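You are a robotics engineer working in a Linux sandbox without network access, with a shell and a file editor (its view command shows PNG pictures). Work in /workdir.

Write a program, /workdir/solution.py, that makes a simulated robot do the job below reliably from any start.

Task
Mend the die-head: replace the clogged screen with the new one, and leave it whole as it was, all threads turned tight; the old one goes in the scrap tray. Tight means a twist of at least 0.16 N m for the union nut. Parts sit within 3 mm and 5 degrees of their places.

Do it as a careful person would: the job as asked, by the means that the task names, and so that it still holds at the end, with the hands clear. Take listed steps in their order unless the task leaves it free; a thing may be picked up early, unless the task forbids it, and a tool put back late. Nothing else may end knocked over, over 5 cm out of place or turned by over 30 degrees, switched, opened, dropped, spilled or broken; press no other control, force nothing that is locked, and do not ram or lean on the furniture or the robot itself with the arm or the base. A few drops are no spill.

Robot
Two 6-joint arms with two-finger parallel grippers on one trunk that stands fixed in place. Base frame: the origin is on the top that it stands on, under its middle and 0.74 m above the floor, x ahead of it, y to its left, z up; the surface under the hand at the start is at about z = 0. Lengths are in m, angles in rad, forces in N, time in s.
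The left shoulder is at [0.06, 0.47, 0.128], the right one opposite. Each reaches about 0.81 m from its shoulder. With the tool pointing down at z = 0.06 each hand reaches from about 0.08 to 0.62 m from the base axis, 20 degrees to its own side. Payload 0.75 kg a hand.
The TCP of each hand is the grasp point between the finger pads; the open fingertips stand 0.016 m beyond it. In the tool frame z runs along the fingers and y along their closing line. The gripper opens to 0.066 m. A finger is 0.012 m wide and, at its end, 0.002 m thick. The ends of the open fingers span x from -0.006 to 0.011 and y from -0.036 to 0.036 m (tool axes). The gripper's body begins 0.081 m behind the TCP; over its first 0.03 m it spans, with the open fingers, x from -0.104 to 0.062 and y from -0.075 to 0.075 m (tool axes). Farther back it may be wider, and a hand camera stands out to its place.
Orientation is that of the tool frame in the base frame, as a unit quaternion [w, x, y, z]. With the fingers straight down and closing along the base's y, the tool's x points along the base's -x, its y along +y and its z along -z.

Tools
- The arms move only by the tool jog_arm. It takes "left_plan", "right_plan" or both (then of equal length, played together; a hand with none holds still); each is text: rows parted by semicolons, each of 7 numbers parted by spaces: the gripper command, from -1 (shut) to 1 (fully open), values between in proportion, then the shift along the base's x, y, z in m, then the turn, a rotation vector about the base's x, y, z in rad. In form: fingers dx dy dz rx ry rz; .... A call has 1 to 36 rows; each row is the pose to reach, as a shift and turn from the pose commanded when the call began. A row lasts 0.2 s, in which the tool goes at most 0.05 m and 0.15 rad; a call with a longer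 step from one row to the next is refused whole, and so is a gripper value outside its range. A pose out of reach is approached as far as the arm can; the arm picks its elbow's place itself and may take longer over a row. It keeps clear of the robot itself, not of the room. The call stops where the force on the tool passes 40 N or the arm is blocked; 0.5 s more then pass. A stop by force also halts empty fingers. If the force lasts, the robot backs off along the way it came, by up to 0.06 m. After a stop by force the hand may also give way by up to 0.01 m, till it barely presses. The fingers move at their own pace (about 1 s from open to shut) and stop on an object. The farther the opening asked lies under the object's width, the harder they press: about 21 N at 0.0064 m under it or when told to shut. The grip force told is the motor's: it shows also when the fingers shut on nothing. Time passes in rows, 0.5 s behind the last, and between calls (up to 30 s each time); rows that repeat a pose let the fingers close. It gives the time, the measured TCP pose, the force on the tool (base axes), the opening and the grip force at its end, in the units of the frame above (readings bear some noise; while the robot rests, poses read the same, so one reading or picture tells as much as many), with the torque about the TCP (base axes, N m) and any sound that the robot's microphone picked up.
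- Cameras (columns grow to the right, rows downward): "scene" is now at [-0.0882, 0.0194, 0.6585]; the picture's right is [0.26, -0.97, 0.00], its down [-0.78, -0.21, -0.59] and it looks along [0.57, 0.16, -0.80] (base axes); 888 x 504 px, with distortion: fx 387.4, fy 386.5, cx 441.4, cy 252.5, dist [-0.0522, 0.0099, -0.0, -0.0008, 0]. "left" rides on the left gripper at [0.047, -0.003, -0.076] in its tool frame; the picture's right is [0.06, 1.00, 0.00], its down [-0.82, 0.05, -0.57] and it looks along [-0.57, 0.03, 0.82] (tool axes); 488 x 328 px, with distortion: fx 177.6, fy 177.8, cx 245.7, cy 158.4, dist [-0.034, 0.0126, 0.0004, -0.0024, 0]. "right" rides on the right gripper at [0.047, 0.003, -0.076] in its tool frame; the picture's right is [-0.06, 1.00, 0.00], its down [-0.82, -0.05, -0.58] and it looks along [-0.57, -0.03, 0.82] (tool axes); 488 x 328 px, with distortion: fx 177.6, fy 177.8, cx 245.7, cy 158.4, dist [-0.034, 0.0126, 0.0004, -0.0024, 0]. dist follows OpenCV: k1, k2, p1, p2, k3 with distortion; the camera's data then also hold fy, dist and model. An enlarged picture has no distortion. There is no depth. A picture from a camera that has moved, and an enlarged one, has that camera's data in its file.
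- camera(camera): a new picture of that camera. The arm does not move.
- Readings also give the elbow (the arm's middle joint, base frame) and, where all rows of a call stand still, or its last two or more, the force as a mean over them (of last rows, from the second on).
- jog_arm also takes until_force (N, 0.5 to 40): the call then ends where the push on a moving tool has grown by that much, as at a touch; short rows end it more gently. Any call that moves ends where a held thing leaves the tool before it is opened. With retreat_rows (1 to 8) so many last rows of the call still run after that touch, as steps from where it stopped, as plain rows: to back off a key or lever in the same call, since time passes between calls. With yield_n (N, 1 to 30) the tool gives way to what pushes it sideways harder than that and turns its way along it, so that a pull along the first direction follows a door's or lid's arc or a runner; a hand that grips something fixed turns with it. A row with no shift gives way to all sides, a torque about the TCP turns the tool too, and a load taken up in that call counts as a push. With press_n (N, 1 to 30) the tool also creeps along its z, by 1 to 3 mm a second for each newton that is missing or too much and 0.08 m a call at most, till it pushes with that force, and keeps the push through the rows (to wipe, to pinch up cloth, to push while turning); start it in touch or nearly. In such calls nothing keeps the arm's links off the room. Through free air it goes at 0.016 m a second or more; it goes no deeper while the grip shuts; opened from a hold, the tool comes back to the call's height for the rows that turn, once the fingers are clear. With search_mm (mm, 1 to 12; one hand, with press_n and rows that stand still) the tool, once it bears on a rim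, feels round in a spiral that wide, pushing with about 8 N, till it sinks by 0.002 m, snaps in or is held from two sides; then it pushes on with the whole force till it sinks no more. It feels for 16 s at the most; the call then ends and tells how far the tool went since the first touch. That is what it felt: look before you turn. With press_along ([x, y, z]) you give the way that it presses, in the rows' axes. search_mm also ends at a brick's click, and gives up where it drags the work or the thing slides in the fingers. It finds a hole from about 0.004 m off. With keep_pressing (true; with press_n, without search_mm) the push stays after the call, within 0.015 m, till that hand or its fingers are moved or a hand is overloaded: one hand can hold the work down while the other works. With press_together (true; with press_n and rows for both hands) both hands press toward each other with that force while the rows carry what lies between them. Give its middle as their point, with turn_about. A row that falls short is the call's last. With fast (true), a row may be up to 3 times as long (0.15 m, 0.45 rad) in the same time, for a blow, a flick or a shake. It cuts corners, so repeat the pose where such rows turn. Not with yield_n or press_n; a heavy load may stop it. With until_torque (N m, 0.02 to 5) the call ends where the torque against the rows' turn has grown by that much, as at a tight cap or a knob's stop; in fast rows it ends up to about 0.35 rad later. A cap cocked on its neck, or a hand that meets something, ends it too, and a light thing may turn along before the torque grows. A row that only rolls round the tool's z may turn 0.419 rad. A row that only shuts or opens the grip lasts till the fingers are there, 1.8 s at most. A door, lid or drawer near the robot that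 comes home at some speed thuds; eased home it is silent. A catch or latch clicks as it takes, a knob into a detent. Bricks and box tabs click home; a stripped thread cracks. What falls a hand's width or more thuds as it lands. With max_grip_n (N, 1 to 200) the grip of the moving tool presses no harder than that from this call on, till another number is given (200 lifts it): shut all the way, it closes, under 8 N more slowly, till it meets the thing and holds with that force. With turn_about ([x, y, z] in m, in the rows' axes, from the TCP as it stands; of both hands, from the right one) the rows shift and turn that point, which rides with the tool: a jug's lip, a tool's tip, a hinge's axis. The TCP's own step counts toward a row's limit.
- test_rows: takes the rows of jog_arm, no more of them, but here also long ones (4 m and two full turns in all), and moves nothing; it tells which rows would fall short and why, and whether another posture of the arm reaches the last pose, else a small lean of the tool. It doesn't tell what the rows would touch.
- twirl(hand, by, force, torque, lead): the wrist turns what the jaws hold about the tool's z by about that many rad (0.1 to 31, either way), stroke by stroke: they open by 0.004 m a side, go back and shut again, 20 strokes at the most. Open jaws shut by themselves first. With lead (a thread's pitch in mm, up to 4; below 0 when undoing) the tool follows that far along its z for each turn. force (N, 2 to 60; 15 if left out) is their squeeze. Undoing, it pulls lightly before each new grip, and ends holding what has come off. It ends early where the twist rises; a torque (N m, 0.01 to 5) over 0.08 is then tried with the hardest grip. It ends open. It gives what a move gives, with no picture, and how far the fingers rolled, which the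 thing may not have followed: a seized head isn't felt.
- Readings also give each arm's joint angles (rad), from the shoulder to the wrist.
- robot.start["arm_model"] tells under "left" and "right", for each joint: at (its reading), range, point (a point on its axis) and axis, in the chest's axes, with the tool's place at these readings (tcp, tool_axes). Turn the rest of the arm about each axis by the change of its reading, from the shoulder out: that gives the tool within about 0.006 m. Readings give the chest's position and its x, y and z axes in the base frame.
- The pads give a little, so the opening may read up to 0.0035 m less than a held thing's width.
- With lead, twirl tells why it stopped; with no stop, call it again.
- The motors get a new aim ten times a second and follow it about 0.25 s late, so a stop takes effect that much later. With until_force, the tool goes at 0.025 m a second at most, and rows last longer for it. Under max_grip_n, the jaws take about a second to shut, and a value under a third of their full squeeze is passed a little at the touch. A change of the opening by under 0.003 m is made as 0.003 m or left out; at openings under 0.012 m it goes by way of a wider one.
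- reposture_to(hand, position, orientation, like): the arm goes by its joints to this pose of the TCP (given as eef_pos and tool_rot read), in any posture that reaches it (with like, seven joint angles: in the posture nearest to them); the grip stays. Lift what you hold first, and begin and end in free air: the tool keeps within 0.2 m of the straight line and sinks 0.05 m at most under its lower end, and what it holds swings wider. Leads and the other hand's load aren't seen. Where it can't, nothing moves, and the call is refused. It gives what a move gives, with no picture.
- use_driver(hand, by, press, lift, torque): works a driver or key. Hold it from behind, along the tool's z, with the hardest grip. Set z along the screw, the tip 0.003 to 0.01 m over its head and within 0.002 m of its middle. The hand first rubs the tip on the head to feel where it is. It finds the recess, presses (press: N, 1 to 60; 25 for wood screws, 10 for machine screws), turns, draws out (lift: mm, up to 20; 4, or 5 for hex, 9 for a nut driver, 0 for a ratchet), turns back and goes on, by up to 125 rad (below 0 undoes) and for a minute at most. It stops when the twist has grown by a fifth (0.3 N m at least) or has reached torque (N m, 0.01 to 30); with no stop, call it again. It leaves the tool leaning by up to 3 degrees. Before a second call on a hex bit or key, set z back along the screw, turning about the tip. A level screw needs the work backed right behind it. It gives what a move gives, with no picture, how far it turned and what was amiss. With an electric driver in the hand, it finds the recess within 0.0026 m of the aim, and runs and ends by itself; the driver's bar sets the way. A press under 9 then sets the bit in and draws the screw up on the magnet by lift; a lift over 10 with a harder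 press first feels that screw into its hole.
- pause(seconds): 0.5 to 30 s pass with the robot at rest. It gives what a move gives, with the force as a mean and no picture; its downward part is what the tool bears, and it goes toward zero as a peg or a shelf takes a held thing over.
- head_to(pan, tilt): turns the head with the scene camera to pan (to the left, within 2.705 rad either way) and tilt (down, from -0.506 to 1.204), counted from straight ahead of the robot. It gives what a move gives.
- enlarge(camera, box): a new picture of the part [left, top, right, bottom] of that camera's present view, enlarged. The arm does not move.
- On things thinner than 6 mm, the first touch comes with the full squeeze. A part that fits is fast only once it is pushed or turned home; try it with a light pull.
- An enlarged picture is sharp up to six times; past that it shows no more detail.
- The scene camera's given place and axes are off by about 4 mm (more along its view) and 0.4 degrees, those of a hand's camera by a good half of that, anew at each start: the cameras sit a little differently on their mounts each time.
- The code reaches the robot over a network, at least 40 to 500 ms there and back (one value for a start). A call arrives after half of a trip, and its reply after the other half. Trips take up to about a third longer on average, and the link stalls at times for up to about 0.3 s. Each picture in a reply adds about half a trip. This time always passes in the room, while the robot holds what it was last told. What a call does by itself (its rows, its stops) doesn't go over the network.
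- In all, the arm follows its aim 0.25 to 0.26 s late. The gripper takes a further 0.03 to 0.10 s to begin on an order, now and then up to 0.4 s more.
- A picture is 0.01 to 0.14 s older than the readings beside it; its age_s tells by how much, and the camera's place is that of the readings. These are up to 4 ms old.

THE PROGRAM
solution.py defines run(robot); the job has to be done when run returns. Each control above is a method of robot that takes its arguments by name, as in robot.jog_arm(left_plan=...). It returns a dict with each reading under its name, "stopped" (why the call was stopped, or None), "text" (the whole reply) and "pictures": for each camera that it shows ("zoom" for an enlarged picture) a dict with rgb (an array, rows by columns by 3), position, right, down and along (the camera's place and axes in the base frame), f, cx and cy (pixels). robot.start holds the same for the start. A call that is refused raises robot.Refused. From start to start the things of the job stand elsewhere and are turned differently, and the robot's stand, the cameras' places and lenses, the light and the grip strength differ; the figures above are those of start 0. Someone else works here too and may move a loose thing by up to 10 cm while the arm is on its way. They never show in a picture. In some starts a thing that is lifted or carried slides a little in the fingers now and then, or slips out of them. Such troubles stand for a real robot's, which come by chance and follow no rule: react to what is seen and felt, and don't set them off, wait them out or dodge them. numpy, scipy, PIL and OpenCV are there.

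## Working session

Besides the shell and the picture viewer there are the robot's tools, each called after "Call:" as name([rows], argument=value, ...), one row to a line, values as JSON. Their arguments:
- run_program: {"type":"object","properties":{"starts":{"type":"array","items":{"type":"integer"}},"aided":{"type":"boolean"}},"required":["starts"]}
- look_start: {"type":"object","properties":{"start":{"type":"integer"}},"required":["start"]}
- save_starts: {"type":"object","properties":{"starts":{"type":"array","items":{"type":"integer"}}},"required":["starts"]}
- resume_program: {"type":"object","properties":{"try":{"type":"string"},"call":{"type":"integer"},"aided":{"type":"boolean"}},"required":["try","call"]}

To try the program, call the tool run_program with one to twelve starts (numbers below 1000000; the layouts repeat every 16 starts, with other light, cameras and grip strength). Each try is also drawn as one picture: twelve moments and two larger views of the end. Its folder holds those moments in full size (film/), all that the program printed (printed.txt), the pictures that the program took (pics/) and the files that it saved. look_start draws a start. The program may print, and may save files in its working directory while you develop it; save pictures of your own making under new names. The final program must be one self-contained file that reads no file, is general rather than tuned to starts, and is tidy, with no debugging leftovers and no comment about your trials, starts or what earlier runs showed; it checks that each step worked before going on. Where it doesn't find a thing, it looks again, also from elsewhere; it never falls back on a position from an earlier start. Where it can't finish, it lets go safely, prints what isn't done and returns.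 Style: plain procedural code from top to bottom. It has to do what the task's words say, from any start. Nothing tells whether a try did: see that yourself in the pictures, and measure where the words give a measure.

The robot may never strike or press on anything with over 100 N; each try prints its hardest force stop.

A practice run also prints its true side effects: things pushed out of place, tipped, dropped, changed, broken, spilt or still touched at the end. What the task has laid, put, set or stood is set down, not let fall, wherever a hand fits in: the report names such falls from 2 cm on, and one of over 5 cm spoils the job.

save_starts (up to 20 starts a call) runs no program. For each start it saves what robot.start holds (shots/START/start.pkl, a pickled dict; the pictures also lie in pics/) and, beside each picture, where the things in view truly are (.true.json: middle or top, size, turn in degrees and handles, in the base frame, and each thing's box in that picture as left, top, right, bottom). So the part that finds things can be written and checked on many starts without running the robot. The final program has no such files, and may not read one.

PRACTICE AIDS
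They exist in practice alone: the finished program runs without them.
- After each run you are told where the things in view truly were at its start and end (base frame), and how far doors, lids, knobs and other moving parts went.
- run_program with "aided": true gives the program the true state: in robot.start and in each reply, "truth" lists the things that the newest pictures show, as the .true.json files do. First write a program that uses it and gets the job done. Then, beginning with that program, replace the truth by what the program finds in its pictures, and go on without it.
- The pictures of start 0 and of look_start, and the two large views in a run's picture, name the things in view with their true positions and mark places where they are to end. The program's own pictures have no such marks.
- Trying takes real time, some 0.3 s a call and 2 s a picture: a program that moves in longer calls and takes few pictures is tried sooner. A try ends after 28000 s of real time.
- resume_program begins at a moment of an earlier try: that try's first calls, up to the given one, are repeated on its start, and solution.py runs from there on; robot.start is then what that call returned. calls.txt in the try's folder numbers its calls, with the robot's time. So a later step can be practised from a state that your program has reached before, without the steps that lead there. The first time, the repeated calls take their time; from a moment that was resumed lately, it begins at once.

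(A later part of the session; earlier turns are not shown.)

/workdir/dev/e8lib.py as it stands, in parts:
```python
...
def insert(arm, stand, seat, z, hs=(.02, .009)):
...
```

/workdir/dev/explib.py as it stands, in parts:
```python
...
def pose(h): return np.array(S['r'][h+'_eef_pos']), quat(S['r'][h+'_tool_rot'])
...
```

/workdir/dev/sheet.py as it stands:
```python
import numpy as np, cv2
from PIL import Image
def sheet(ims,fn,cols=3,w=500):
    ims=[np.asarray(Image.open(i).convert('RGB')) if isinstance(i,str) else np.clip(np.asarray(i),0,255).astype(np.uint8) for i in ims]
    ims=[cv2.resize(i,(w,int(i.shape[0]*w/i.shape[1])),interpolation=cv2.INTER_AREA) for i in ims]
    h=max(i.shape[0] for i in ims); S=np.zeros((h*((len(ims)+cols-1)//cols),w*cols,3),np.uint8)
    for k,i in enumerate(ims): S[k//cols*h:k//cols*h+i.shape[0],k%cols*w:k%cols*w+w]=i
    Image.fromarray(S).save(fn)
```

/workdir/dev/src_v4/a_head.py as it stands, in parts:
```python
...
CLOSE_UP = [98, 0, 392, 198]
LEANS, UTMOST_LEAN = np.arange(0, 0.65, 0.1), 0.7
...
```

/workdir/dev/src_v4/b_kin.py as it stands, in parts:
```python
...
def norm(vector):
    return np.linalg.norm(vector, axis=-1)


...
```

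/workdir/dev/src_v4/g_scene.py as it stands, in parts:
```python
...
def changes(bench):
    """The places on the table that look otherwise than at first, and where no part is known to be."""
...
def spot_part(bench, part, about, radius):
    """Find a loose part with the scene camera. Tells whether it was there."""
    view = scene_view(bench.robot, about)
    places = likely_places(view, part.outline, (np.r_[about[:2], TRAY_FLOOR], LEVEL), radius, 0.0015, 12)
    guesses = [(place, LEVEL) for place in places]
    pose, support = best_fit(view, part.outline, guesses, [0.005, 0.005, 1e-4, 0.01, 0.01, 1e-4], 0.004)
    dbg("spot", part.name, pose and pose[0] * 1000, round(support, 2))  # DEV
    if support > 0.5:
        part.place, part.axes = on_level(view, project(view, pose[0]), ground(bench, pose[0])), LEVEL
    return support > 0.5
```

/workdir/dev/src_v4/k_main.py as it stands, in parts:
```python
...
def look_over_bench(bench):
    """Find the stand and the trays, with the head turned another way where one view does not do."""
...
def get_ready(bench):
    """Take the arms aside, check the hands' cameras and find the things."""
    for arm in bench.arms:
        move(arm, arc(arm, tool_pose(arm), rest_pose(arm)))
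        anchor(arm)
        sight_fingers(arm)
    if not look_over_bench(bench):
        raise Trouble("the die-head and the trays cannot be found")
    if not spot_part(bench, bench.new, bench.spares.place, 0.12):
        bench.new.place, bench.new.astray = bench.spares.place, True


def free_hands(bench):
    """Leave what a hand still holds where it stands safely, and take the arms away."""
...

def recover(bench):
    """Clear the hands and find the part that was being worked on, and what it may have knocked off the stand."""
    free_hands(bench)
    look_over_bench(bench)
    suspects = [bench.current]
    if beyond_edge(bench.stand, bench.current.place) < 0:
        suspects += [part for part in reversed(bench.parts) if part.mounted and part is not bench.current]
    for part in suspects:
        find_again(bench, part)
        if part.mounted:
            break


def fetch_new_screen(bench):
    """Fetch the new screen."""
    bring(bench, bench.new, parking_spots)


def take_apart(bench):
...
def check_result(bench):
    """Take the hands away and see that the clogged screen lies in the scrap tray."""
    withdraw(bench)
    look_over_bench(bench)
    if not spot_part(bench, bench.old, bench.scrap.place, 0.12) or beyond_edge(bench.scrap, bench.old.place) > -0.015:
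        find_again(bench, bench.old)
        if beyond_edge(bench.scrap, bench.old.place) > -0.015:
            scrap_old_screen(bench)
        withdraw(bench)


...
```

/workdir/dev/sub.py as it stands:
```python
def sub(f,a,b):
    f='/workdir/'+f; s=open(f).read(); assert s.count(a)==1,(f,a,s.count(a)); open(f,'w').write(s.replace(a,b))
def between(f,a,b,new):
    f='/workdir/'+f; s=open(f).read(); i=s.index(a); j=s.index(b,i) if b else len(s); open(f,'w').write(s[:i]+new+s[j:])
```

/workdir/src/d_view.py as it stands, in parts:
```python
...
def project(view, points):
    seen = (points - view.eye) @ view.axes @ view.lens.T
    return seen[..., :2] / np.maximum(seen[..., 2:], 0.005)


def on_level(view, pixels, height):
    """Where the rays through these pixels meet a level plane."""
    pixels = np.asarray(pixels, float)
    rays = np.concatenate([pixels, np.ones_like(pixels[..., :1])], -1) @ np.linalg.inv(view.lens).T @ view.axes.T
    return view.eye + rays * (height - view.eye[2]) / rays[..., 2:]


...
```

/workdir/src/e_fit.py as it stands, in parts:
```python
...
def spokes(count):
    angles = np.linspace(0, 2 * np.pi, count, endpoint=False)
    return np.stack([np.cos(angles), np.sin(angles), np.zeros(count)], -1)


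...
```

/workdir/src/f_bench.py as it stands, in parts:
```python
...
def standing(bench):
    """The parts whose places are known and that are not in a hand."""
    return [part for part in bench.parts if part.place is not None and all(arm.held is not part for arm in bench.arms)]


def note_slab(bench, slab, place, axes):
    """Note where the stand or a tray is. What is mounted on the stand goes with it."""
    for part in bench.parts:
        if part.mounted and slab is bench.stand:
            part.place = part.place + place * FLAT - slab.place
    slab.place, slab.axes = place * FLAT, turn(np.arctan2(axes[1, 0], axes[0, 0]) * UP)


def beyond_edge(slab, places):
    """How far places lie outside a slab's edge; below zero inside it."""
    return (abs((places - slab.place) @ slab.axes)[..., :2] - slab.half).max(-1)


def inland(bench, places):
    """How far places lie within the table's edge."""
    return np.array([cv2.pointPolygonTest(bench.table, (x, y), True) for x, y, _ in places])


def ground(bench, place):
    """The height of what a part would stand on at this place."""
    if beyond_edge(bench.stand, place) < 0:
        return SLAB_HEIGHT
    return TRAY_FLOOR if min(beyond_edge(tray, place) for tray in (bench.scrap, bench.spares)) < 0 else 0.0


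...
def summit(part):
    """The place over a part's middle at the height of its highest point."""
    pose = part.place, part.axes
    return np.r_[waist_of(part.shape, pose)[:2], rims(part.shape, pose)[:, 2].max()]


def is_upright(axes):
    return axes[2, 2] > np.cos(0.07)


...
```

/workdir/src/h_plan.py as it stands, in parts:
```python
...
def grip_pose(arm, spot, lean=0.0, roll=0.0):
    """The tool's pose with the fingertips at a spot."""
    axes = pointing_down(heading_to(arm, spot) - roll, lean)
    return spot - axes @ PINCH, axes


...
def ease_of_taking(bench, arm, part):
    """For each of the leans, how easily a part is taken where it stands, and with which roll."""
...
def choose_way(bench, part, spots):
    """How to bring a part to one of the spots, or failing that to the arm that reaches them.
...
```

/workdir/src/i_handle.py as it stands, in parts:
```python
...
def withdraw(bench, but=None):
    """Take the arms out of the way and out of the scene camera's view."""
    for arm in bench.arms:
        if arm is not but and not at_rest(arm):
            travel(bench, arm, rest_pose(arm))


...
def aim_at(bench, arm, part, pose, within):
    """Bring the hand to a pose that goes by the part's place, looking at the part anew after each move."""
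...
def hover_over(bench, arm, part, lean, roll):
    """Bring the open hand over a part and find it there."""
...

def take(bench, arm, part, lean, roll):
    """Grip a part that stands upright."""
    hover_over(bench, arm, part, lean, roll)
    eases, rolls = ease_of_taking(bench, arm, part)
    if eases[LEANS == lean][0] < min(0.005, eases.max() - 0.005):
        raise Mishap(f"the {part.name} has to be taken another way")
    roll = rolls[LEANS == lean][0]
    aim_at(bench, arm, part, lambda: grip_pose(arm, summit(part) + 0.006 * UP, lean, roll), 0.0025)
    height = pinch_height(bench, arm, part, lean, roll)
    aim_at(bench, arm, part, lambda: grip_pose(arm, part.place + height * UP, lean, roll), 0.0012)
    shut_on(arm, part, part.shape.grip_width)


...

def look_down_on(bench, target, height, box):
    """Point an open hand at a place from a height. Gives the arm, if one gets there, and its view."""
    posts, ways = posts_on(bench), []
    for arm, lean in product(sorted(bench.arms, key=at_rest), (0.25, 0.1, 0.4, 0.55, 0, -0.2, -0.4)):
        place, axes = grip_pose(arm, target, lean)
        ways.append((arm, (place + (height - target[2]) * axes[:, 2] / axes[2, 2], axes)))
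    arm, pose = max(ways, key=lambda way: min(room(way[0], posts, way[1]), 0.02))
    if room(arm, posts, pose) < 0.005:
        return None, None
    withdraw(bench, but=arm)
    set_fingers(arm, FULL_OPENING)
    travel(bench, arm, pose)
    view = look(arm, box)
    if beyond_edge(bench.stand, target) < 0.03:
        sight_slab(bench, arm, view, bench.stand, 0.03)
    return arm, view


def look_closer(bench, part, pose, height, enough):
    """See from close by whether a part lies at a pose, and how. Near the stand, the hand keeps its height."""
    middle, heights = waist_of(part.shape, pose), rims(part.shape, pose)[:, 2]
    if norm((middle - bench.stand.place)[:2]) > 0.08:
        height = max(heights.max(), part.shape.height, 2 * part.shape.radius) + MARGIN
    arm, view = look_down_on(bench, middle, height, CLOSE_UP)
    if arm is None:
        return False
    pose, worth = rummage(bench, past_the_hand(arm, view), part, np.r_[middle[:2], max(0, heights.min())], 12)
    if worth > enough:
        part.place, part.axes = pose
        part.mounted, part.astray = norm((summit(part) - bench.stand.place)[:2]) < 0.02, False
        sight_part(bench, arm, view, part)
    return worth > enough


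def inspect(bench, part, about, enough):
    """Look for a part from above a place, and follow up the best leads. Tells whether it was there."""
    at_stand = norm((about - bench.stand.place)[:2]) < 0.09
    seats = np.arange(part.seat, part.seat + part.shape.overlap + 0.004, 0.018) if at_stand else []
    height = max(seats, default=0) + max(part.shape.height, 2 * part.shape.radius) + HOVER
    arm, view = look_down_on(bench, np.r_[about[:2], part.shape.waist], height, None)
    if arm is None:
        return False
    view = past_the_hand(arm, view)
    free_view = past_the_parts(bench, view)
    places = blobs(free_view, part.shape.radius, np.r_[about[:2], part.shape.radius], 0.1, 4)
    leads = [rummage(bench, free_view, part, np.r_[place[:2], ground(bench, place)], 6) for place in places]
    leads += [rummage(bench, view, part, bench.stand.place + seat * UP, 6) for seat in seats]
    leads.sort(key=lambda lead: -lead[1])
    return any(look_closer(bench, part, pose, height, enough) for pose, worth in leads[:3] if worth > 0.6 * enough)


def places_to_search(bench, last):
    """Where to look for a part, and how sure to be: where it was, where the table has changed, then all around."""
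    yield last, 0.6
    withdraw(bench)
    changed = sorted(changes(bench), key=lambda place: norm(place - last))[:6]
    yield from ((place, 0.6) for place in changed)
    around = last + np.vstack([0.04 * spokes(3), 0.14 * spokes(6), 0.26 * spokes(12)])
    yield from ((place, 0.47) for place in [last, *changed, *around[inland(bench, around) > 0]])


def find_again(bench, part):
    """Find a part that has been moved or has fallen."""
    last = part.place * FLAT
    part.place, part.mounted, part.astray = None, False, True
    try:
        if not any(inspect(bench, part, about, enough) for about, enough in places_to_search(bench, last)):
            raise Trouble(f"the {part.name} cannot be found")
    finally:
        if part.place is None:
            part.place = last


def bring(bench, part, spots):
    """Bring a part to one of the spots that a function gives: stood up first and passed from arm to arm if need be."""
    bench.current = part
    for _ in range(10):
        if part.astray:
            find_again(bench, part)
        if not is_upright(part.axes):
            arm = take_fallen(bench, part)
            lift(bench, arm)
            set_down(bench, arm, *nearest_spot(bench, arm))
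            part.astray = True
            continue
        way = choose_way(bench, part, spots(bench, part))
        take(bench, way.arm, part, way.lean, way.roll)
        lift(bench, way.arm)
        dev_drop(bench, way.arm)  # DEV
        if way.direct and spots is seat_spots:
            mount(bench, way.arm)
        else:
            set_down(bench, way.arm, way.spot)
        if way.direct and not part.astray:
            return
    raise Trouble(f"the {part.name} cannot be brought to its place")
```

View /workdir/runs/038_start116/film.png

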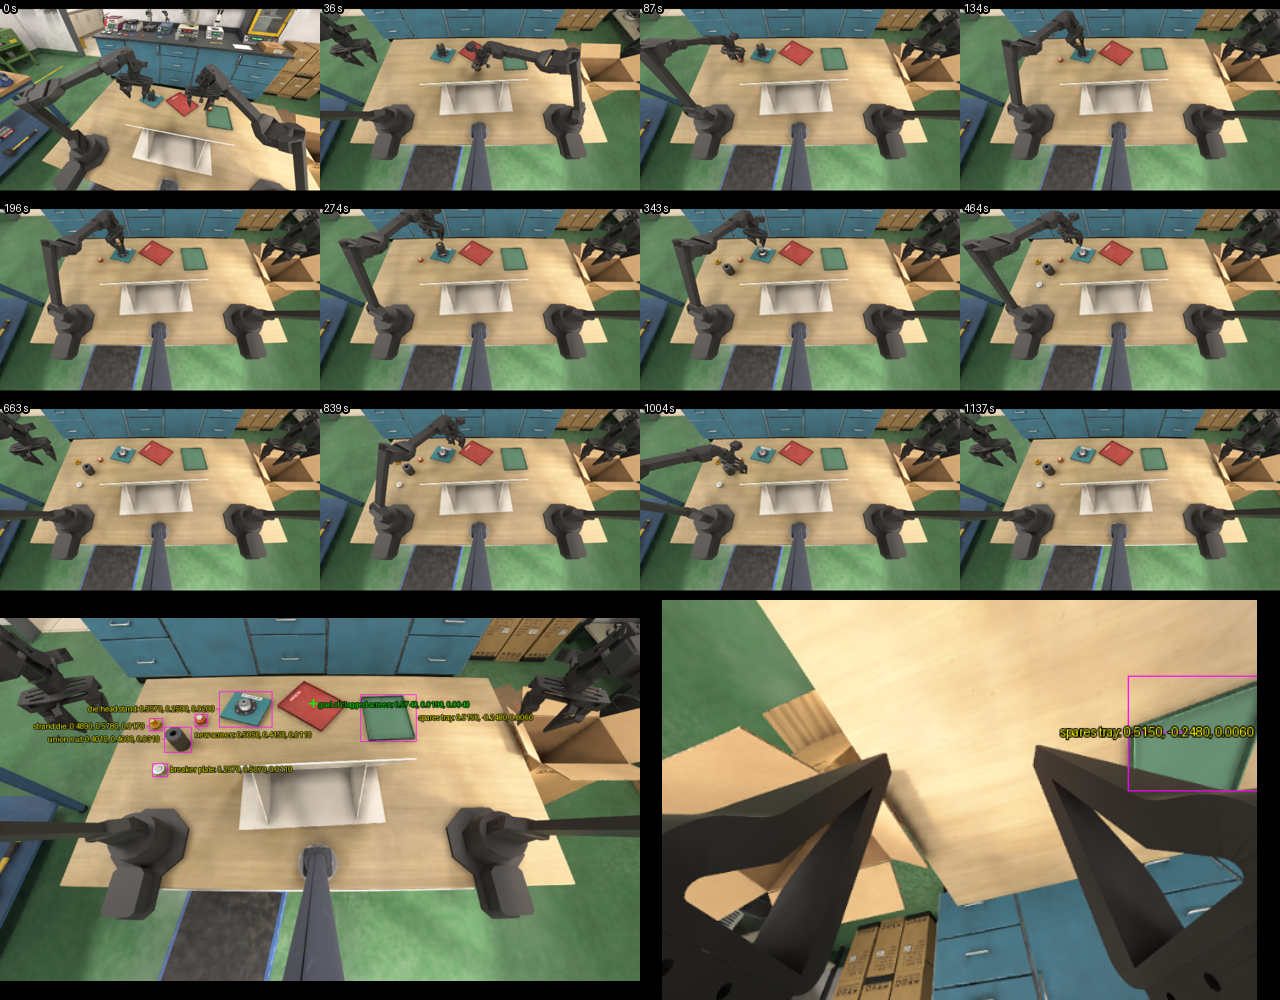

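```bash
cd /workdir && cat dev/p2.py; for r in 116 123; do echo == $r; awk '{d=$2-p; p=$2; if (d>9 || $4=="head_to") print $0, "dt", d}' runs/038_start$r/calls.txt | head -22; done
```

```text
# p2.py run:from:to (numbers of the files in pics/)
import sys,glob,cv2,numpy as np; sys.path.insert(0,'dev')
from sheet import sheet
ims=[]
for a in sys.argv[1:]:
    r,lo,hi=a.split(':')
    for f in sorted(glob.glob(f'runs/{r}/pics/*.png')):
        n=int(f.split('/')[-1].split('_')[0])
        if int(lo)<=n<=int(hi): im=cv2.imread(f)[...,::-1].copy(); cv2.putText(im,str(n),(5,25),0,.9,(0,0,255),2); ims.append(im)
sheet(ims,'my/a.png',min(len(ims),3 if len(ims)<10 else 4),440 if len(ims)<10 else 350)
== 116
7 12.0 s head_to dt 1.4
256 399.3 s head_to dt 1.1
261 418.5 s jog_arm dt 11.3
264 433.7 s jog_arm dt 13.6
265 434.7 s head_to dt 1
270 453.6 s jog_arm dt 11.5
276 475.7 s jog_arm dt 10.6
279 490.5 s jog_arm dt 10.7
283 513.2 s jog_arm dt 14.8
287 526.5 s jog_arm dt 9.3
290 540.3 s jog_arm dt 9.6
294 561.1 s jog_arm dt 11.3
300 583.3 s jog_arm dt 9.1
303 598.1 s jog_arm dt 12.6
306 609.3 s jog_arm dt 9.7
312 634.8 s jog_arm dt 11
315 646.0 s jog_arm dt 10
318 662.5 s jog_arm dt 12.5
322 681.7 s jog_arm dt 11.5
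325 700.9 s jog_arm dt 16.9
329 716.1 s jog_arm dt 11.2
332 732.3 s jog_arm dt 12
== 123
7 15.1 s head_to dt 2
529 976.3 s head_to dt 1.4
```

```bash
cd /workdir && sed -n 236,256p runs/038_start116/calls.txt | tr '\n' ';'; echo; ls runs/038_start116/pics | grep scene.png | tr '\n' ' '; n=$(ls runs/038_start116/pics | grep scene.png | sed -n 3p | cut -d_ -f1); python dev/p2.py 038_start116:$((10#$n-5)):$((10#$n))
```

```text
236 371.9 s jog_arm;237 372.0 s camera;238 374.2 s jog_arm;239 374.3 s enlarge;240 376.0 s jog_arm;241 376.1 s enlarge;242 377.8 s jog_arm;243 379.2 s jog_arm;244 379.3 s enlarge;245 380.4 s jog_arm;246 380.5 s enlarge;247 382.8 s jog_arm;248 383.6 s jog_arm;249 385.5 s jog_arm;250 386.7 s jog_arm;251 387.7 s jog_arm;252 389.5 s jog_arm;253 391.0 s jog_arm;254 397.5 s jog_arm;255 398.2 s reposture_to;256 399.3 s head_to;
000_scene.png 009_scene.png 010_scene.png 291_scene.png 301_scene.png 
```

View /workdir/my/a.png

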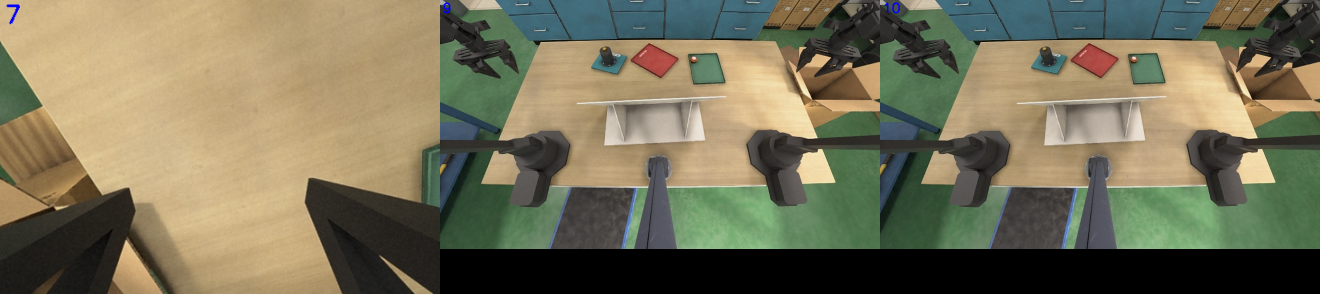

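```bash
cd /workdir && python dev/p2.py 038_start116:272:295
```

```text
(no output)
```

View /workdir/my/a.png

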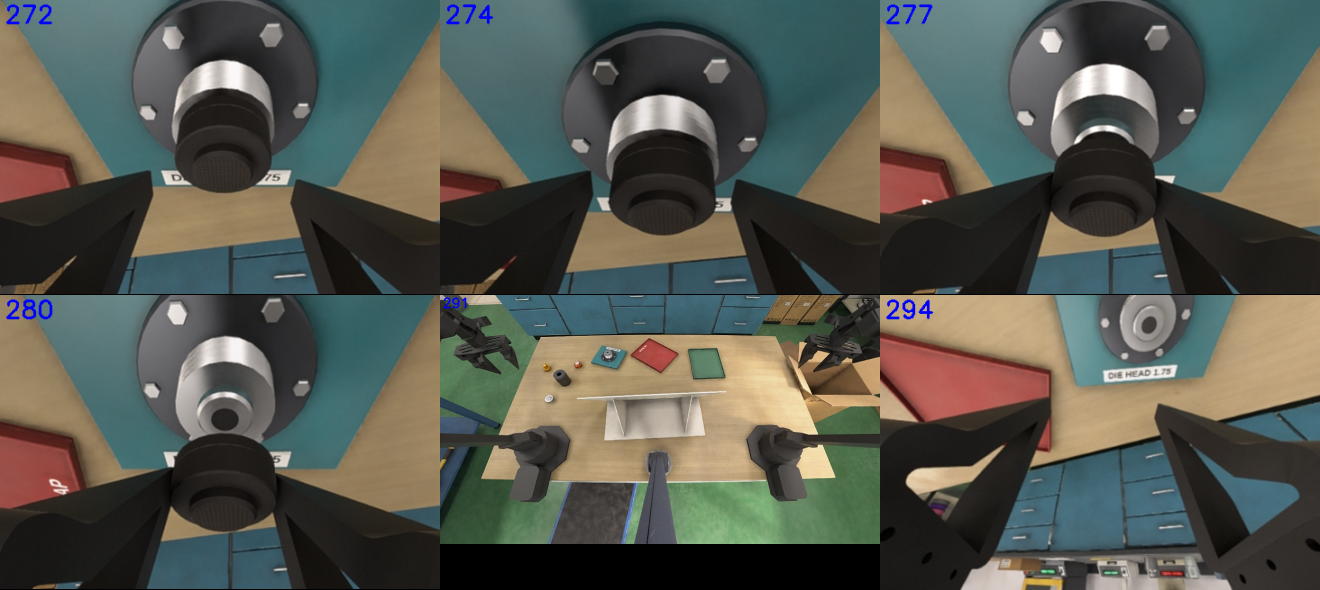

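Call:
run_program(starts=[124,125,126,127,128,129,130,131,132,133,134,135])

```text
start 124: the program ran to its end; ended at 874 s after 508 calls; force stops 0; side effects: none; picture: runs/039_start124/film.png
truly, at the start (base frame, m): die head stand middle [0.493, 0.259, 0.02], turned 122.0 degrees; new screen middle [0.445, -0.255, 0.015], turned 20.0 degrees; strand die middle [0.493, 0.259, 0.083], turned 122.0 degrees; union nut middle [0.493, 0.259, 0.053], turned 122.0 degrees; scrap tray top [0.515, -0.002, 0.004], turned -149.0 degrees; die head leaflet middle [0.217, -0.044, 0.133], turned 100.0 degrees; scrap tray middle [0.515, -0.002, 0.006], turned -149.0 degrees; spares tray middle [0.528, -0.262, 0.006], turned 110.0 degrees
truly, at the end (base frame, m): die head stand middle [0.493, 0.259, 0.02], turned 122.0 degrees; strand die middle [0.493, 0.259, 0.083], turned 122.0 degrees; union nut middle [0.493, 0.259, 0.053], turned -29.0 degrees; clogged screen middle [0.47, 0.024, 0.015], turned 100.0 degrees; scrap tray top [0.515, -0.002, 0.004], turned -149.0 degrees; spares tray middle [0.528, -0.262, 0.006], turned 110.0 degrees
The new screen is in, the union nut is tight, and the clogged screen is in the scrap tray.

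start 125: the program ran to its end; ended at 707 s after 488 calls; force stops 0; side effects: none; picture: runs/039_start125/film.png
truly, at the start (base frame, m): die head stand middle [0.067, 0.247, 0.02], turned 90.0 degrees; new screen middle [0.062, -0.144, 0.015], turned -104.0 degrees; strand die middle [0.067, 0.247, 0.083], turned 90.0 degrees; union nut middle [0.067, 0.247, 0.053], turned 90.0 degrees; scrap tray top [0.183, 0.058, 0.004], turned -92.0 degrees
truly, at the end (base frame, m): die head stand middle [0.067, 0.248, 0.02], turned 90.0 degrees; strand die middle [0.067, 0.247, 0.083], turned 84.0 degrees; union nut middle [0.067, 0.248, 0.053], turned -59.0 degrees; clogged screen middle [0.182, 0.06, 0.015], turned 104.0 degrees; scrap tray top [0.183, 0.058, 0.004], turned -92.0 degrees
Mishap: the strand die has slipped from the hand
The new screen is in, the union nut is tight, and the clogged screen is in the scrap tray.

start 126: the program ran to its end; ended at 908 s after 512 calls; force stops 0; side effects: none; picture: runs/039_start126/film.png
truly, at the start (base frame, m): die head stand middle [0.48, 0.271, 0.02], turned 93.0 degrees; new screen middle [0.43, -0.204, 0.015], turned 80.0 degrees; strand die middle [0.48, 0.271, 0.083], turned 93.0 degrees; union nut middle [0.48, 0.271, 0.053], turned 93.0 degrees; scrap tray top [0.461, 0.039, 0.004], turned -135.0 degrees; die head leaflet middle [0.198, 0.047, 0.133], turned 88.0 degrees; scrap tray middle [0.461, 0.039, 0.006], turned -135.0 degrees; spares tray middle [0.501, -0.249, 0.006], turned 101.0 degrees
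truly, at the end (base frame, m): die head stand middle [0.48, 0.271, 0.02], turned 93.0 degrees; strand die middle [0.481, 0.271, 0.083], turned 94.0 degrees; union nut middle [0.48, 0.271, 0.053], turned -70.0 degrees; clogged screen middle [0.452, 0.069, 0.015], turned 73.0 degrees; scrap tray top [0.461, 0.039, 0.004], turned -135.0 degrees; spares tray middle [0.501, -0.249, 0.006], turned 101.0 degrees
Mishap: the new screen has to be taken another way
Mishap: the new screen has to be taken another way
The new screen is in, the union nut is tight, and the clogged screen is in the scrap tray.

start 127: the program ran to its end; ended at 900 s after 521 calls; force stops 0; side effects: none; picture: runs/039_start127/film.png
truly, at the start (base frame, m): die head stand middle [0.484, 0.22, 0.02], turned 87.0 degrees; new screen middle [0.422, -0.235, 0.015], turned -39.0 degrees; strand die middle [0.484, 0.22, 0.083], turned 87.0 degrees; union nut middle [0.484, 0.22, 0.053], turned 87.0 degrees; scrap tray top [0.485, -0.002, 0.004], turned -125.0 degrees; die head leaflet middle [0.187, -0.004, 0.133], turned 92.0 degrees; scrap tray middle [0.485, -0.002, 0.006], turned -125.0 degrees; spares tray middle [0.483, -0.286, 0.006], turned 82.0 degrees
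truly, at the end (base frame, m): die head stand middle [0.484, 0.22, 0.02], turned 87.0 degrees; strand die middle [0.485, 0.22, 0.083], turned 89.0 degrees; union nut middle [0.484, 0.22, 0.053], turned 108.0 degrees; clogged screen middle [0.438, 0.034, 0.015], turned 69.0 degrees; scrap tray top [0.485, -0.002, 0.004], turned -125.0 degrees; spares tray middle [0.483, -0.286, 0.006], turned 82.0 degrees
The new screen is in, the union nut is tight, and the clogged screen is in the scrap tray.

start 128: the program ran to its end; ended at 1039 s after 551 calls; force stops 0; side effects: none; picture: runs/039_start128/film.png
truly, at the start (base frame, m): die head stand middle [0.522, 0.29, 0.02], turned 82.0 degrees; new screen middle [0.583, -0.303, 0.015], turned -24.0 degrees; strand die middle [0.522, 0.29, 0.083], turned 82.0 degrees; union nut middle [0.522, 0.29, 0.053], turned 82.0 degrees; scrap tray top [0.53, -0.018, 0.004], turned -139.0 degrees; spares tray middle [0.579, -0.27, 0.006], turned 85.0 degrees; die head leaflet middle [0.197, 0.076, 0.133], turned 96.0 degrees
truly, at the end (base frame, m): die head stand middle [0.522, 0.29, 0.02], turned 82.0 degrees; strand die middle [0.522, 0.291, 0.083], turned 81.0 degrees; union nut middle [0.522, 0.29, 0.053], turned -75.0 degrees; clogged screen middle [0.489, 0.028, 0.015], turned 57.0 degrees; scrap tray top [0.53, -0.018, 0.004], turned -139.0 degrees; spares tray middle [0.579, -0.27, 0.006], turned 85.0 degrees
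Mishap: the new screen has slipped from the hand
The new screen is in, the union nut is tight, and the clogged screen is in the scrap tray.

start 129: the program ran to its end; ended at 966 s after 618 calls; force stops 0; side effects: none; picture: runs/039_start129/film.png
truly, at the start (base frame, m): die head stand middle [0.497, 0.202, 0.02], turned 69.0 degrees; new screen middle [0.608, -0.293, 0.015], turned -160.0 degrees; strand die middle [0.497, 0.202, 0.083], turned 69.0 degrees; union nut middle [0.497, 0.202, 0.053], turned 69.0 degrees; scrap tray top [0.577, -0.031, 0.004], turned 70.0 degrees; die head leaflet middle [0.203, 0.026, 0.133], turned 99.0 degrees; scrap tray middle [0.577, -0.031, 0.006], turned 70.0 degrees; spares tray middle [0.54, -0.261, 0.006], turned 104.0 degrees
truly, at the end (base frame, m): die head stand middle [0.497, 0.202, 0.02], turned 69.0 degrees; strand die middle [0.496, 0.202, 0.083], turned 27.0 degrees; union nut middle [0.497, 0.202, 0.053], turned -74.0 degrees; clogged screen middle [0.53, 0.014, 0.015], turned 56.0 degrees; scrap tray top [0.577, -0.031, 0.004], turned 70.0 degrees; spares tray middle [0.54, -0.261, 0.006], turned 104.0 degrees
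Mishap: the new screen has slipped from the hand
Mishap: the new screen has to be taken another way
Mishap: the new screen has to be taken another way
Mishap: the strand die has slipped from the hand
The new screen is in, the union nut is tight, and the clogged screen is in the scrap tray.

start 130: the program ran to its end; ended at 783 s after 512 calls; force stops 0; side effects: none; picture: runs/039_start130/film.png
truly, at the start (base frame, m): die head stand middle [0.44, 0.249, 0.02], turned 49.0 degrees; new screen middle [0.438, -0.222, 0.015], turned 7.0 degrees; strand die middle [0.44, 0.249, 0.083], turned 49.0 degrees; union nut middle [0.44, 0.249, 0.053], turned 49.0 degrees; scrap tray top [0.477, 0.007, 0.004], turned -131.0 degrees; die head leaflet middle [0.191, 0.109, 0.133], turned 93.0 degrees; scrap tray middle [0.477, 0.007, 0.006], turned -131.0 degrees; spares tray middle [0.489, -0.246, 0.006], turned 96.0 degrees
truly, at the end (base frame, m): die head stand middle [0.44, 0.249, 0.02], turned 49.0 degrees; strand die middle [0.44, 0.248, 0.083], turned 48.0 degrees; union nut middle [0.44, 0.249, 0.053], turned 73.0 degrees; clogged screen middle [0.457, 0.074, 0.015], turned 35.0 degrees; scrap tray top [0.477, 0.007, 0.004], turned -131.0 degrees; spares tray middle [0.489, -0.246, 0.006], turned 96.0 degrees
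The new screen is in, the union nut is tight, and the clogged screen is in the scrap tray.

start 131: the program ran to its end; ended at 931 s after 381 calls; force stops 0; side effects: none; picture: runs/039_start131/film.png
truly, at the start (base frame, m): die head stand middle [0.537, 0.226, 0.02], turned 112.0 degrees; strand die middle [0.537, 0.226, 0.083], turned 112.0 degrees; union nut middle [0.537, 0.226, 0.053], turned 112.0 degrees; scrap tray top [0.568, 0.01, 0.004], turned -74.0 degrees; die head leaflet middle [0.201, 0.08, 0.133], turned 82.0 degrees; scrap tray middle [0.568, 0.01, 0.006], turned -74.0 degrees; spares tray middle [0.548, -0.233, 0.006], turned 96.0 degrees
truly, at the end (base frame, m): die head stand middle [0.537, 0.226, 0.02], turned 112.0 degrees; new screen middle [0.505, 0.416, 0.011], turned 65.0 degrees; breaker plate middle [0.49, 0.551, 0.011], turned 150.0 degrees; strand die middle [0.282, 0.506, 0.017], turned 149.0 degrees; union nut middle [0.442, 0.545, 0.031], turned 170.0 degrees; clogged screen middle [0.537, 0.226, 0.045], turned 112.0 degrees; scrap tray top [0.568, 0.01, 0.004], turned -74.0 degrees; spares tray middle [0.548, -0.233, 0.006], turned 96.0 degrees
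Mishap: the breaker plate is lost from sight
Stopped, because the breaker plate cannot be found. Not done: Take off the union nut, the strand die and the breaker plate. Put the clogged screen in the scrap tray. Put on the new screen, the breaker plate, the strand die and the union nut. Tighten the union nut. Take the hands away and see that the clogged screen lies in the scrap tray.

start 132: the program ran to its end; ended at 785 s after 510 calls; force stops 0; side effects: none; picture: runs/039_start132/film.png
truly, at the start (base frame, m): die head stand middle [0.557, 0.259, 0.02], turned 72.0 degrees; new screen middle [0.565, -0.187, 0.015], turned -78.0 degrees; strand die middle [0.557, 0.259, 0.083], turned 72.0 degrees; union nut middle [0.557, 0.259, 0.053], turned 72.0 degrees; scrap tray top [0.574, 0.019, 0.004], turned 143.0 degrees; die head leaflet middle [0.206, 0.019, 0.133], turned 93.0 degrees; scrap tray middle [0.574, 0.019, 0.006], turned 143.0 degrees; spares tray middle [0.515, -0.248, 0.006], turned 93.0 degrees
truly, at the end (base frame, m): die head stand middle [0.558, 0.259, 0.02], turned 72.0 degrees; strand die middle [0.558, 0.259, 0.083], turned 76.0 degrees; union nut middle [0.558, 0.259, 0.053], turned 98.0 degrees; clogged screen middle [0.545, 0.043, 0.015], turned 53.0 degrees; scrap tray top [0.574, 0.019, 0.004], turned 143.0 degrees; spares tray middle [0.515, -0.248, 0.006], turned 93.0 degrees
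Mishap: the new screen has slipped from the hand
The new screen is in, the union nut is tight, and the clogged screen is in the scrap tray.

start 133: the program ran to its end; ended at 910 s after 538 calls; force stops 0; side effects: none; picture: runs/039_start133/film.png
truly, at the start (base frame, m): die head stand middle [0.566, 0.267, 0.02], turned 119.0 degrees; new screen middle [0.535, -0.196, 0.015], turned 68.0 degrees; strand die middle [0.566, 0.267, 0.083], turned 119.0 degrees; union nut middle [0.566, 0.267, 0.053], turned 119.0 degrees; scrap tray top [0.541, 0.013, 0.004], turned 115.0 degrees; die head leaflet middle [0.215, 0.104, 0.133], turned 99.0 degrees; scrap tray middle [0.541, 0.013, 0.006], turned 115.0 degrees; spares tray middle [0.488, -0.257, 0.006], turned 110.0 degrees
truly, at the end (base frame, m): die head stand middle [0.566, 0.267, 0.02], turned 119.0 degrees; strand die middle [0.566, 0.268, 0.083], turned 117.0 degrees; union nut middle [0.566, 0.267, 0.053], turned 141.0 degrees; clogged screen middle [0.526, 0.05, 0.015], turned 99.0 degrees; scrap tray top [0.541, 0.013, 0.004], turned 115.0 degrees; spares tray middle [0.488, -0.257, 0.006], turned 110.0 degrees
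The new screen is in, the union nut is tight, and the clogged screen is in the scrap tray.

start 134: the program ran to its end; ended at 920 s after 559 calls; force stops 0; side effects: none; picture: runs/039_start134/film.png
truly, at the start (base frame, m): die head stand middle [0.451, 0.231, 0.02], turned 114.0 degrees; new screen middle [0.497, -0.313, 0.015], turned -97.0 degrees; strand die middle [0.451, 0.231, 0.083], turned 114.0 degrees; union nut middle [0.451, 0.231, 0.053], turned 114.0 degrees; scrap tray top [0.546, -0.035, 0.004], turned 88.0 degrees; die head leaflet middle [0.193, -0.047, 0.133], turned 84.0 degrees; scrap tray middle [0.546, -0.035, 0.006], turned 88.0 degrees; spares tray middle [0.504, -0.271, 0.006], turned 123.0 degrees
truly, at the end (base frame, m): die head stand middle [0.451, 0.231, 0.02], turned 114.0 degrees; strand die middle [0.451, 0.231, 0.083], turned 111.0 degrees; union nut middle [0.451, 0.231, 0.053], turned -38.0 degrees; clogged screen middle [0.489, 0.005, 0.015], turned 99.0 degrees; scrap tray top [0.546, -0.035, 0.004], turned 88.0 degrees; spares tray middle [0.504, -0.272, 0.006], turned 123.0 degrees
Mishap: the strand die has slipped from the hand
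The new screen is in, the union nut is tight, and the clogged screen is in the scrap tray.

start 135: the program ran to its end; ended at 733 s after 459 calls; force stops 0; side effects: none; picture: runs/039_start135/film.png
truly, at the start (base frame, m): die head stand middle [0.464, 0.301, 0.02], turned 119.0 degrees; new screen middle [0.558, -0.224, 0.015], turned -93.0 degrees; strand die middle [0.464, 0.301, 0.083], turned 119.0 degrees; union nut middle [0.464, 0.301, 0.053], turned 119.0 degrees; scrap tray top [0.45, 0.044, 0.004], turned 87.0 degrees; spares tray middle [0.494, -0.17, 0.006], turned 71.0 degrees; die head leaflet middle [0.208, 0.106, 0.133], turned 86.0 degrees
truly, at the end (base frame, m): die head stand middle [0.464, 0.301, 0.02], turned 119.0 degrees; strand die middle [0.465, 0.301, 0.083], turned 120.0 degrees; union nut middle [0.464, 0.301, 0.053], turned 144.0 degrees; clogged screen middle [0.41, 0.085, 0.015], turned 92.0 degrees; scrap tray top [0.45, 0.044, 0.004], turned 87.0 degrees
The new screen is in, the union nut is tight, and the clogged screen is in the scrap tray.
```

```bash
cd /workdir; ls runs/039_start131/pics | grep scene.png | tr '\n' ' '; n=$(ls runs/039_start131/pics | grep scene.png | sed -n 4p | cut -d_ -f1); python dev/p2.py 039_start131:$((10#$n-22)):$((10#$n+22))
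```

```text
000_scene.png 009_scene.png 010_scene.png 280_scene.png 286_scene.png 
```

View /workdir/my/a.png

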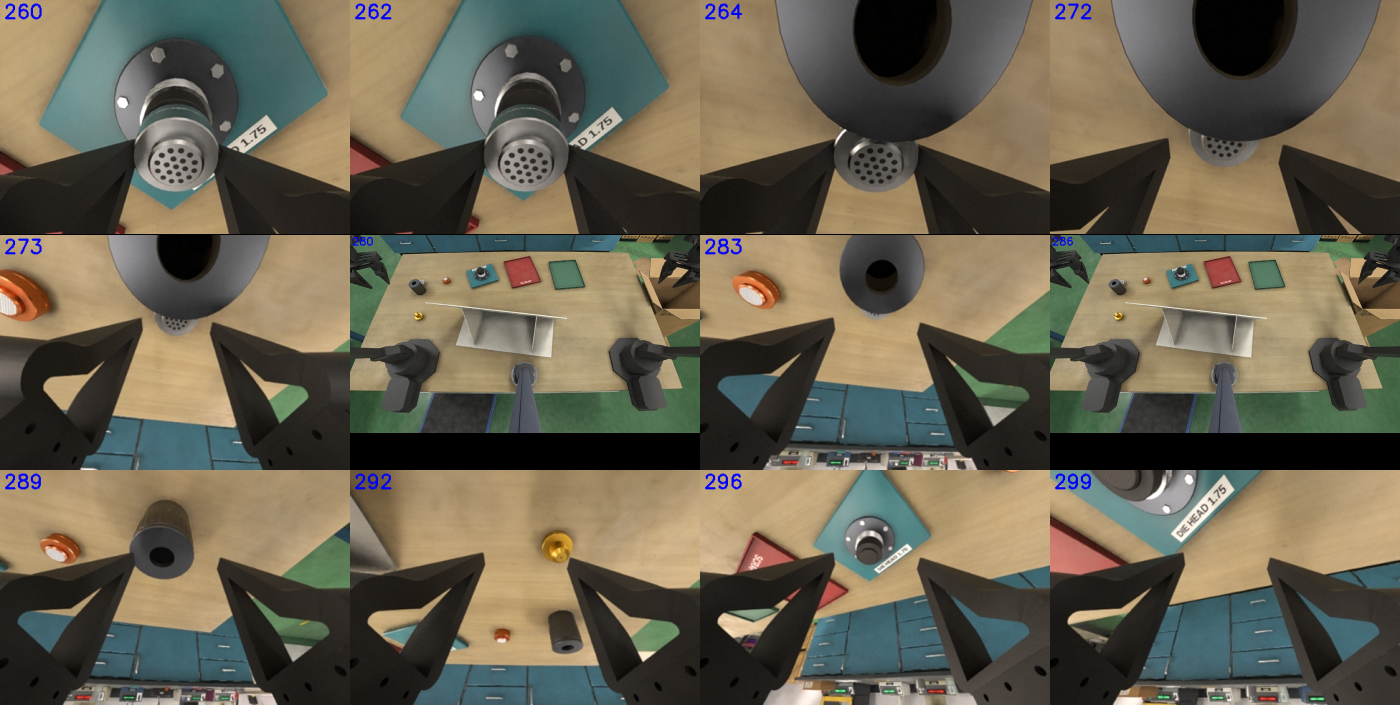

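```bash
cd /workdir && ls runs/039_start131/film | tr '\n' ' '; python - <<'E'
import sys,glob,cv2; sys.path.insert(0,'dev')
from sheet import sheet
ims=[]
for f in sorted(glob.glob('runs/039_start131/pics/*.png')):
    n=int(f.split('/')[-1].split('_')[0])
    if 203<=n<=246 and not 219<=n<=234: im=cv2.imread(f)[...,::-1].copy(); cv2.putText(im,str(n),(5,25),0,.9,(0,0,255),2); ims.append(im)
for f in sorted(glob.glob('runs/039_start131/film/*.png'))[5:8]:
    im=cv2.imread(f)[...,::-1]; h,w=im.shape[:2]; im=im[:int(h*.6),:w//2].copy(); cv2.putText(im,f.split('/')[-1],(5,25),0,.9,(0,0,255),2); ims.append(im)
sheet(ims,'my/a.png',4,350)
E
```

```text
00_0s.png 01_31s.png 02_74s.png 03_109s.png 04_162s.png 05_230s.png 06_286s.png 07_387s.png 08_544s.png 09_691s.png 10_823s.png 11_931s.png 
```

View /workdir/my/a.png

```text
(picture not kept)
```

```bash
cd /workdir && python - <<'E'
exec(open('dev/sub.py').read())
between('src/i_handle.py','def take(bench','    aim_at(bench, arm, part, lambda: grip_pose(arm, summit(part) + 0.006','''def approach(bench, part, spots):
    """Choose a way to move an upright part and bring the hand over it. Choose anew if the closer look calls for it."""
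    for _ in range(3):
        way = choose_way(bench, part, spots(bench, part))
        hover_over(bench, way.arm, part, way.lean, way.roll)
        eases, rolls = ease_of_taking(bench, way.arm, part)
        way.roll = rolls[LEANS == way.lean][0]
        if eases[LEANS == way.lean][0] > min(0.005, eases.max() - 0.005):
            break
    return way


def take(bench, arm, part, lean, roll):
    """Grip a part that stands upright."""
''')
sub('src/i_handle.py','''def look_down_on(bench, target, height, box):''','''def look_down_on(bench, target, height, roll, box):''')
sub('src/i_handle.py','''grip_pose(arm, target, lean)''','''grip_pose(arm, target, lean, roll)''')
sub('src/i_handle.py','''def look_closer(bench, part, pose, height, enough):''','''def look_closer(bench, part, pose, height, roll, enough):''')
sub('src/i_handle.py','''look_down_on(bench, middle, height, CLOSE_UP)''','''look_down_on(bench, middle, height, roll, CLOSE_UP)''')
sub('src/i_handle.py','''def inspect(bench, part, about, enough):''','''def inspect(bench, part, about, roll, enough):''')
sub('src/i_handle.py','''part.shape.waist], height, None)''','''part.shape.waist], height, roll, None)''')
sub('src/i_handle.py','''look_closer(bench, part, pose, height, enough) for''','''look_closer(bench, part, pose, height, roll, enough) for''')
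between('src/i_handle.py','def places_to_search','def find_again','''def looks_to_take(bench, last):
    """Where to look for a part, with which roll of the hand, and how sure to be of it:
    where it was, from several sides, then where the table has changed, then all around."""
    yield from ((last, roll, 0.6) for roll in (0, -1.3, 1.3))
    withdraw(bench)
    changed = sorted(changes(bench), key=lambda place: norm(place - last))[:6]
    yield from ((place, 0, 0.6) for place in changed)
    around = last + np.vstack([0.04 * spokes(3), 0.14 * spokes(6), 0.26 * spokes(12)])
    for roll in (0, 1.3):
        yield from ((place, roll, 0.47) for place in [last, *changed, *around[inland(bench, around) > 0]])


''')
sub('src/i_handle.py','''inspect(bench, part, about, enough) for about, enough in places_to_search(bench, last)''','''inspect(bench, part, *how) for how in looks_to_take(bench, last)''')
between('src/i_handle.py','    bench.current = part\n    for _ in range(10):','        if not is_upright(part.axes):\n            arm = take_fallen','''    for _ in range(10):
        bench.current = part
        if part.astray:
            find_again(bench, part)
        if crowding(bench, part):
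            bring(bench, crowding(bench, part)[-1], parking_spots)
            continue
''')
sub('src/i_handle.py','''        way = choose_way(bench, part, spots(bench, part))
        take(''','''        way = approach(bench, part, spots)
        take(''')
sub('src/f_bench.py','def note_slab','''def loose(bench):
    """The parts that stand on the table or in a tray."""
    return [part for part in standing(bench) if not part.mounted]


def crowding(bench, part):
    """The taller parts that are near enough to a loose part to hide it, or to be in the fingers' way."""
    return [other for other in loose(bench) if other.shape.height > part.shape.height and not part.mounted
            and norm((summit(other) - summit(part))[:2]) < 0.015 + other.shape.height]


def note_slab''')
between('src/k_main.py','def recover','def fetch_new_screen','''def recover(bench):
    """Clear the hands. Find the parts that have been shifted on the table, the part that was being worked on,
    and what that may have knocked off the stand."""
    free_hands(bench)
    look_over_bench(bench)
    for part in reversed(loose(bench)):
        if part is not bench.current and spot_part(bench, part, part.place, 0.025) is None:
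            find_again(bench, part)
    suspects = [bench.current]
    if beyond_edge(bench.stand, bench.current.place) < 0:
        suspects += [part for part in reversed(bench.parts) if part.mounted and part is not bench.current]
    for part in suspects:
        find_again(bench, part)
        if part.mounted:
            break


''')
between('src/g_scene.py','    if support > 0.5:\n        part.place, part.axes = on_level',None,'''    return on_level(view, project(view, pose[0]), ground(bench, pose[0])) if support > 0.5 else None


''')
sub('src/g_scene.py','"""Find a loose part with the scene camera. Tells whether it was there."""','"""Where the scene camera sees a loose part standing near a place, if it does."""')
sub('src/k_main.py','''    if not spot_part(bench, bench.new, bench.spares.place, 0.12):
''','''    bench.new.place = spot_part(bench, bench.new, bench.spares.place, 0.12)
    if bench.new.place is None:
''')
sub('src/k_main.py','''    if not spot_part(bench, bench.old, bench.scrap.place, 0.12) or beyond_edge(bench.scrap, bench.old.place) > -0.015:
''','''    place = spot_part(bench, bench.old, bench.scrap.place, 0.12)
    if place is None or beyond_edge(bench.scrap, place) > -0.015:
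''')
E
python dev/final.py; dev/build.sh
```

```text
unused: set()
1722 lines; long: [(1438, 121)]
```

Call:
run_program(starts=[131], aided=true)

```text
start 131: the program ran to its end; ended at 736 s after 487 calls; force stops 0; side effects: none; picture: runs/040_start131/film.png
truly, at the start (base frame, m): die head stand middle [0.537, 0.226, 0.02], turned 112.0 degrees; strand die middle [0.537, 0.226, 0.083], turned 112.0 degrees; union nut middle [0.537, 0.226, 0.053], turned 112.0 degrees; scrap tray top [0.568, 0.01, 0.004], turned -74.0 degrees; die head leaflet middle [0.201, 0.08, 0.133], turned 82.0 degrees; scrap tray middle [0.568, 0.01, 0.006], turned -74.0 degrees; spares tray middle [0.548, -0.233, 0.006], turned 96.0 degrees
truly, at the end (base frame, m): die head stand middle [0.537, 0.226, 0.02], turned 112.0 degrees; strand die middle [0.538, 0.226, 0.083], turned 114.0 degrees; union nut middle [0.537, 0.226, 0.053], turned 133.0 degrees; clogged screen middle [0.597, 0.06, 0.015], turned 67.0 degrees; scrap tray top [0.568, 0.01, 0.004], turned -74.0 degrees; spares tray middle [0.548, -0.233, 0.006], turned 96.0 degrees
The new screen is in, the union nut is tight, and the clogged screen is in the scrap tray.
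ENDED 487 t 735.5
```

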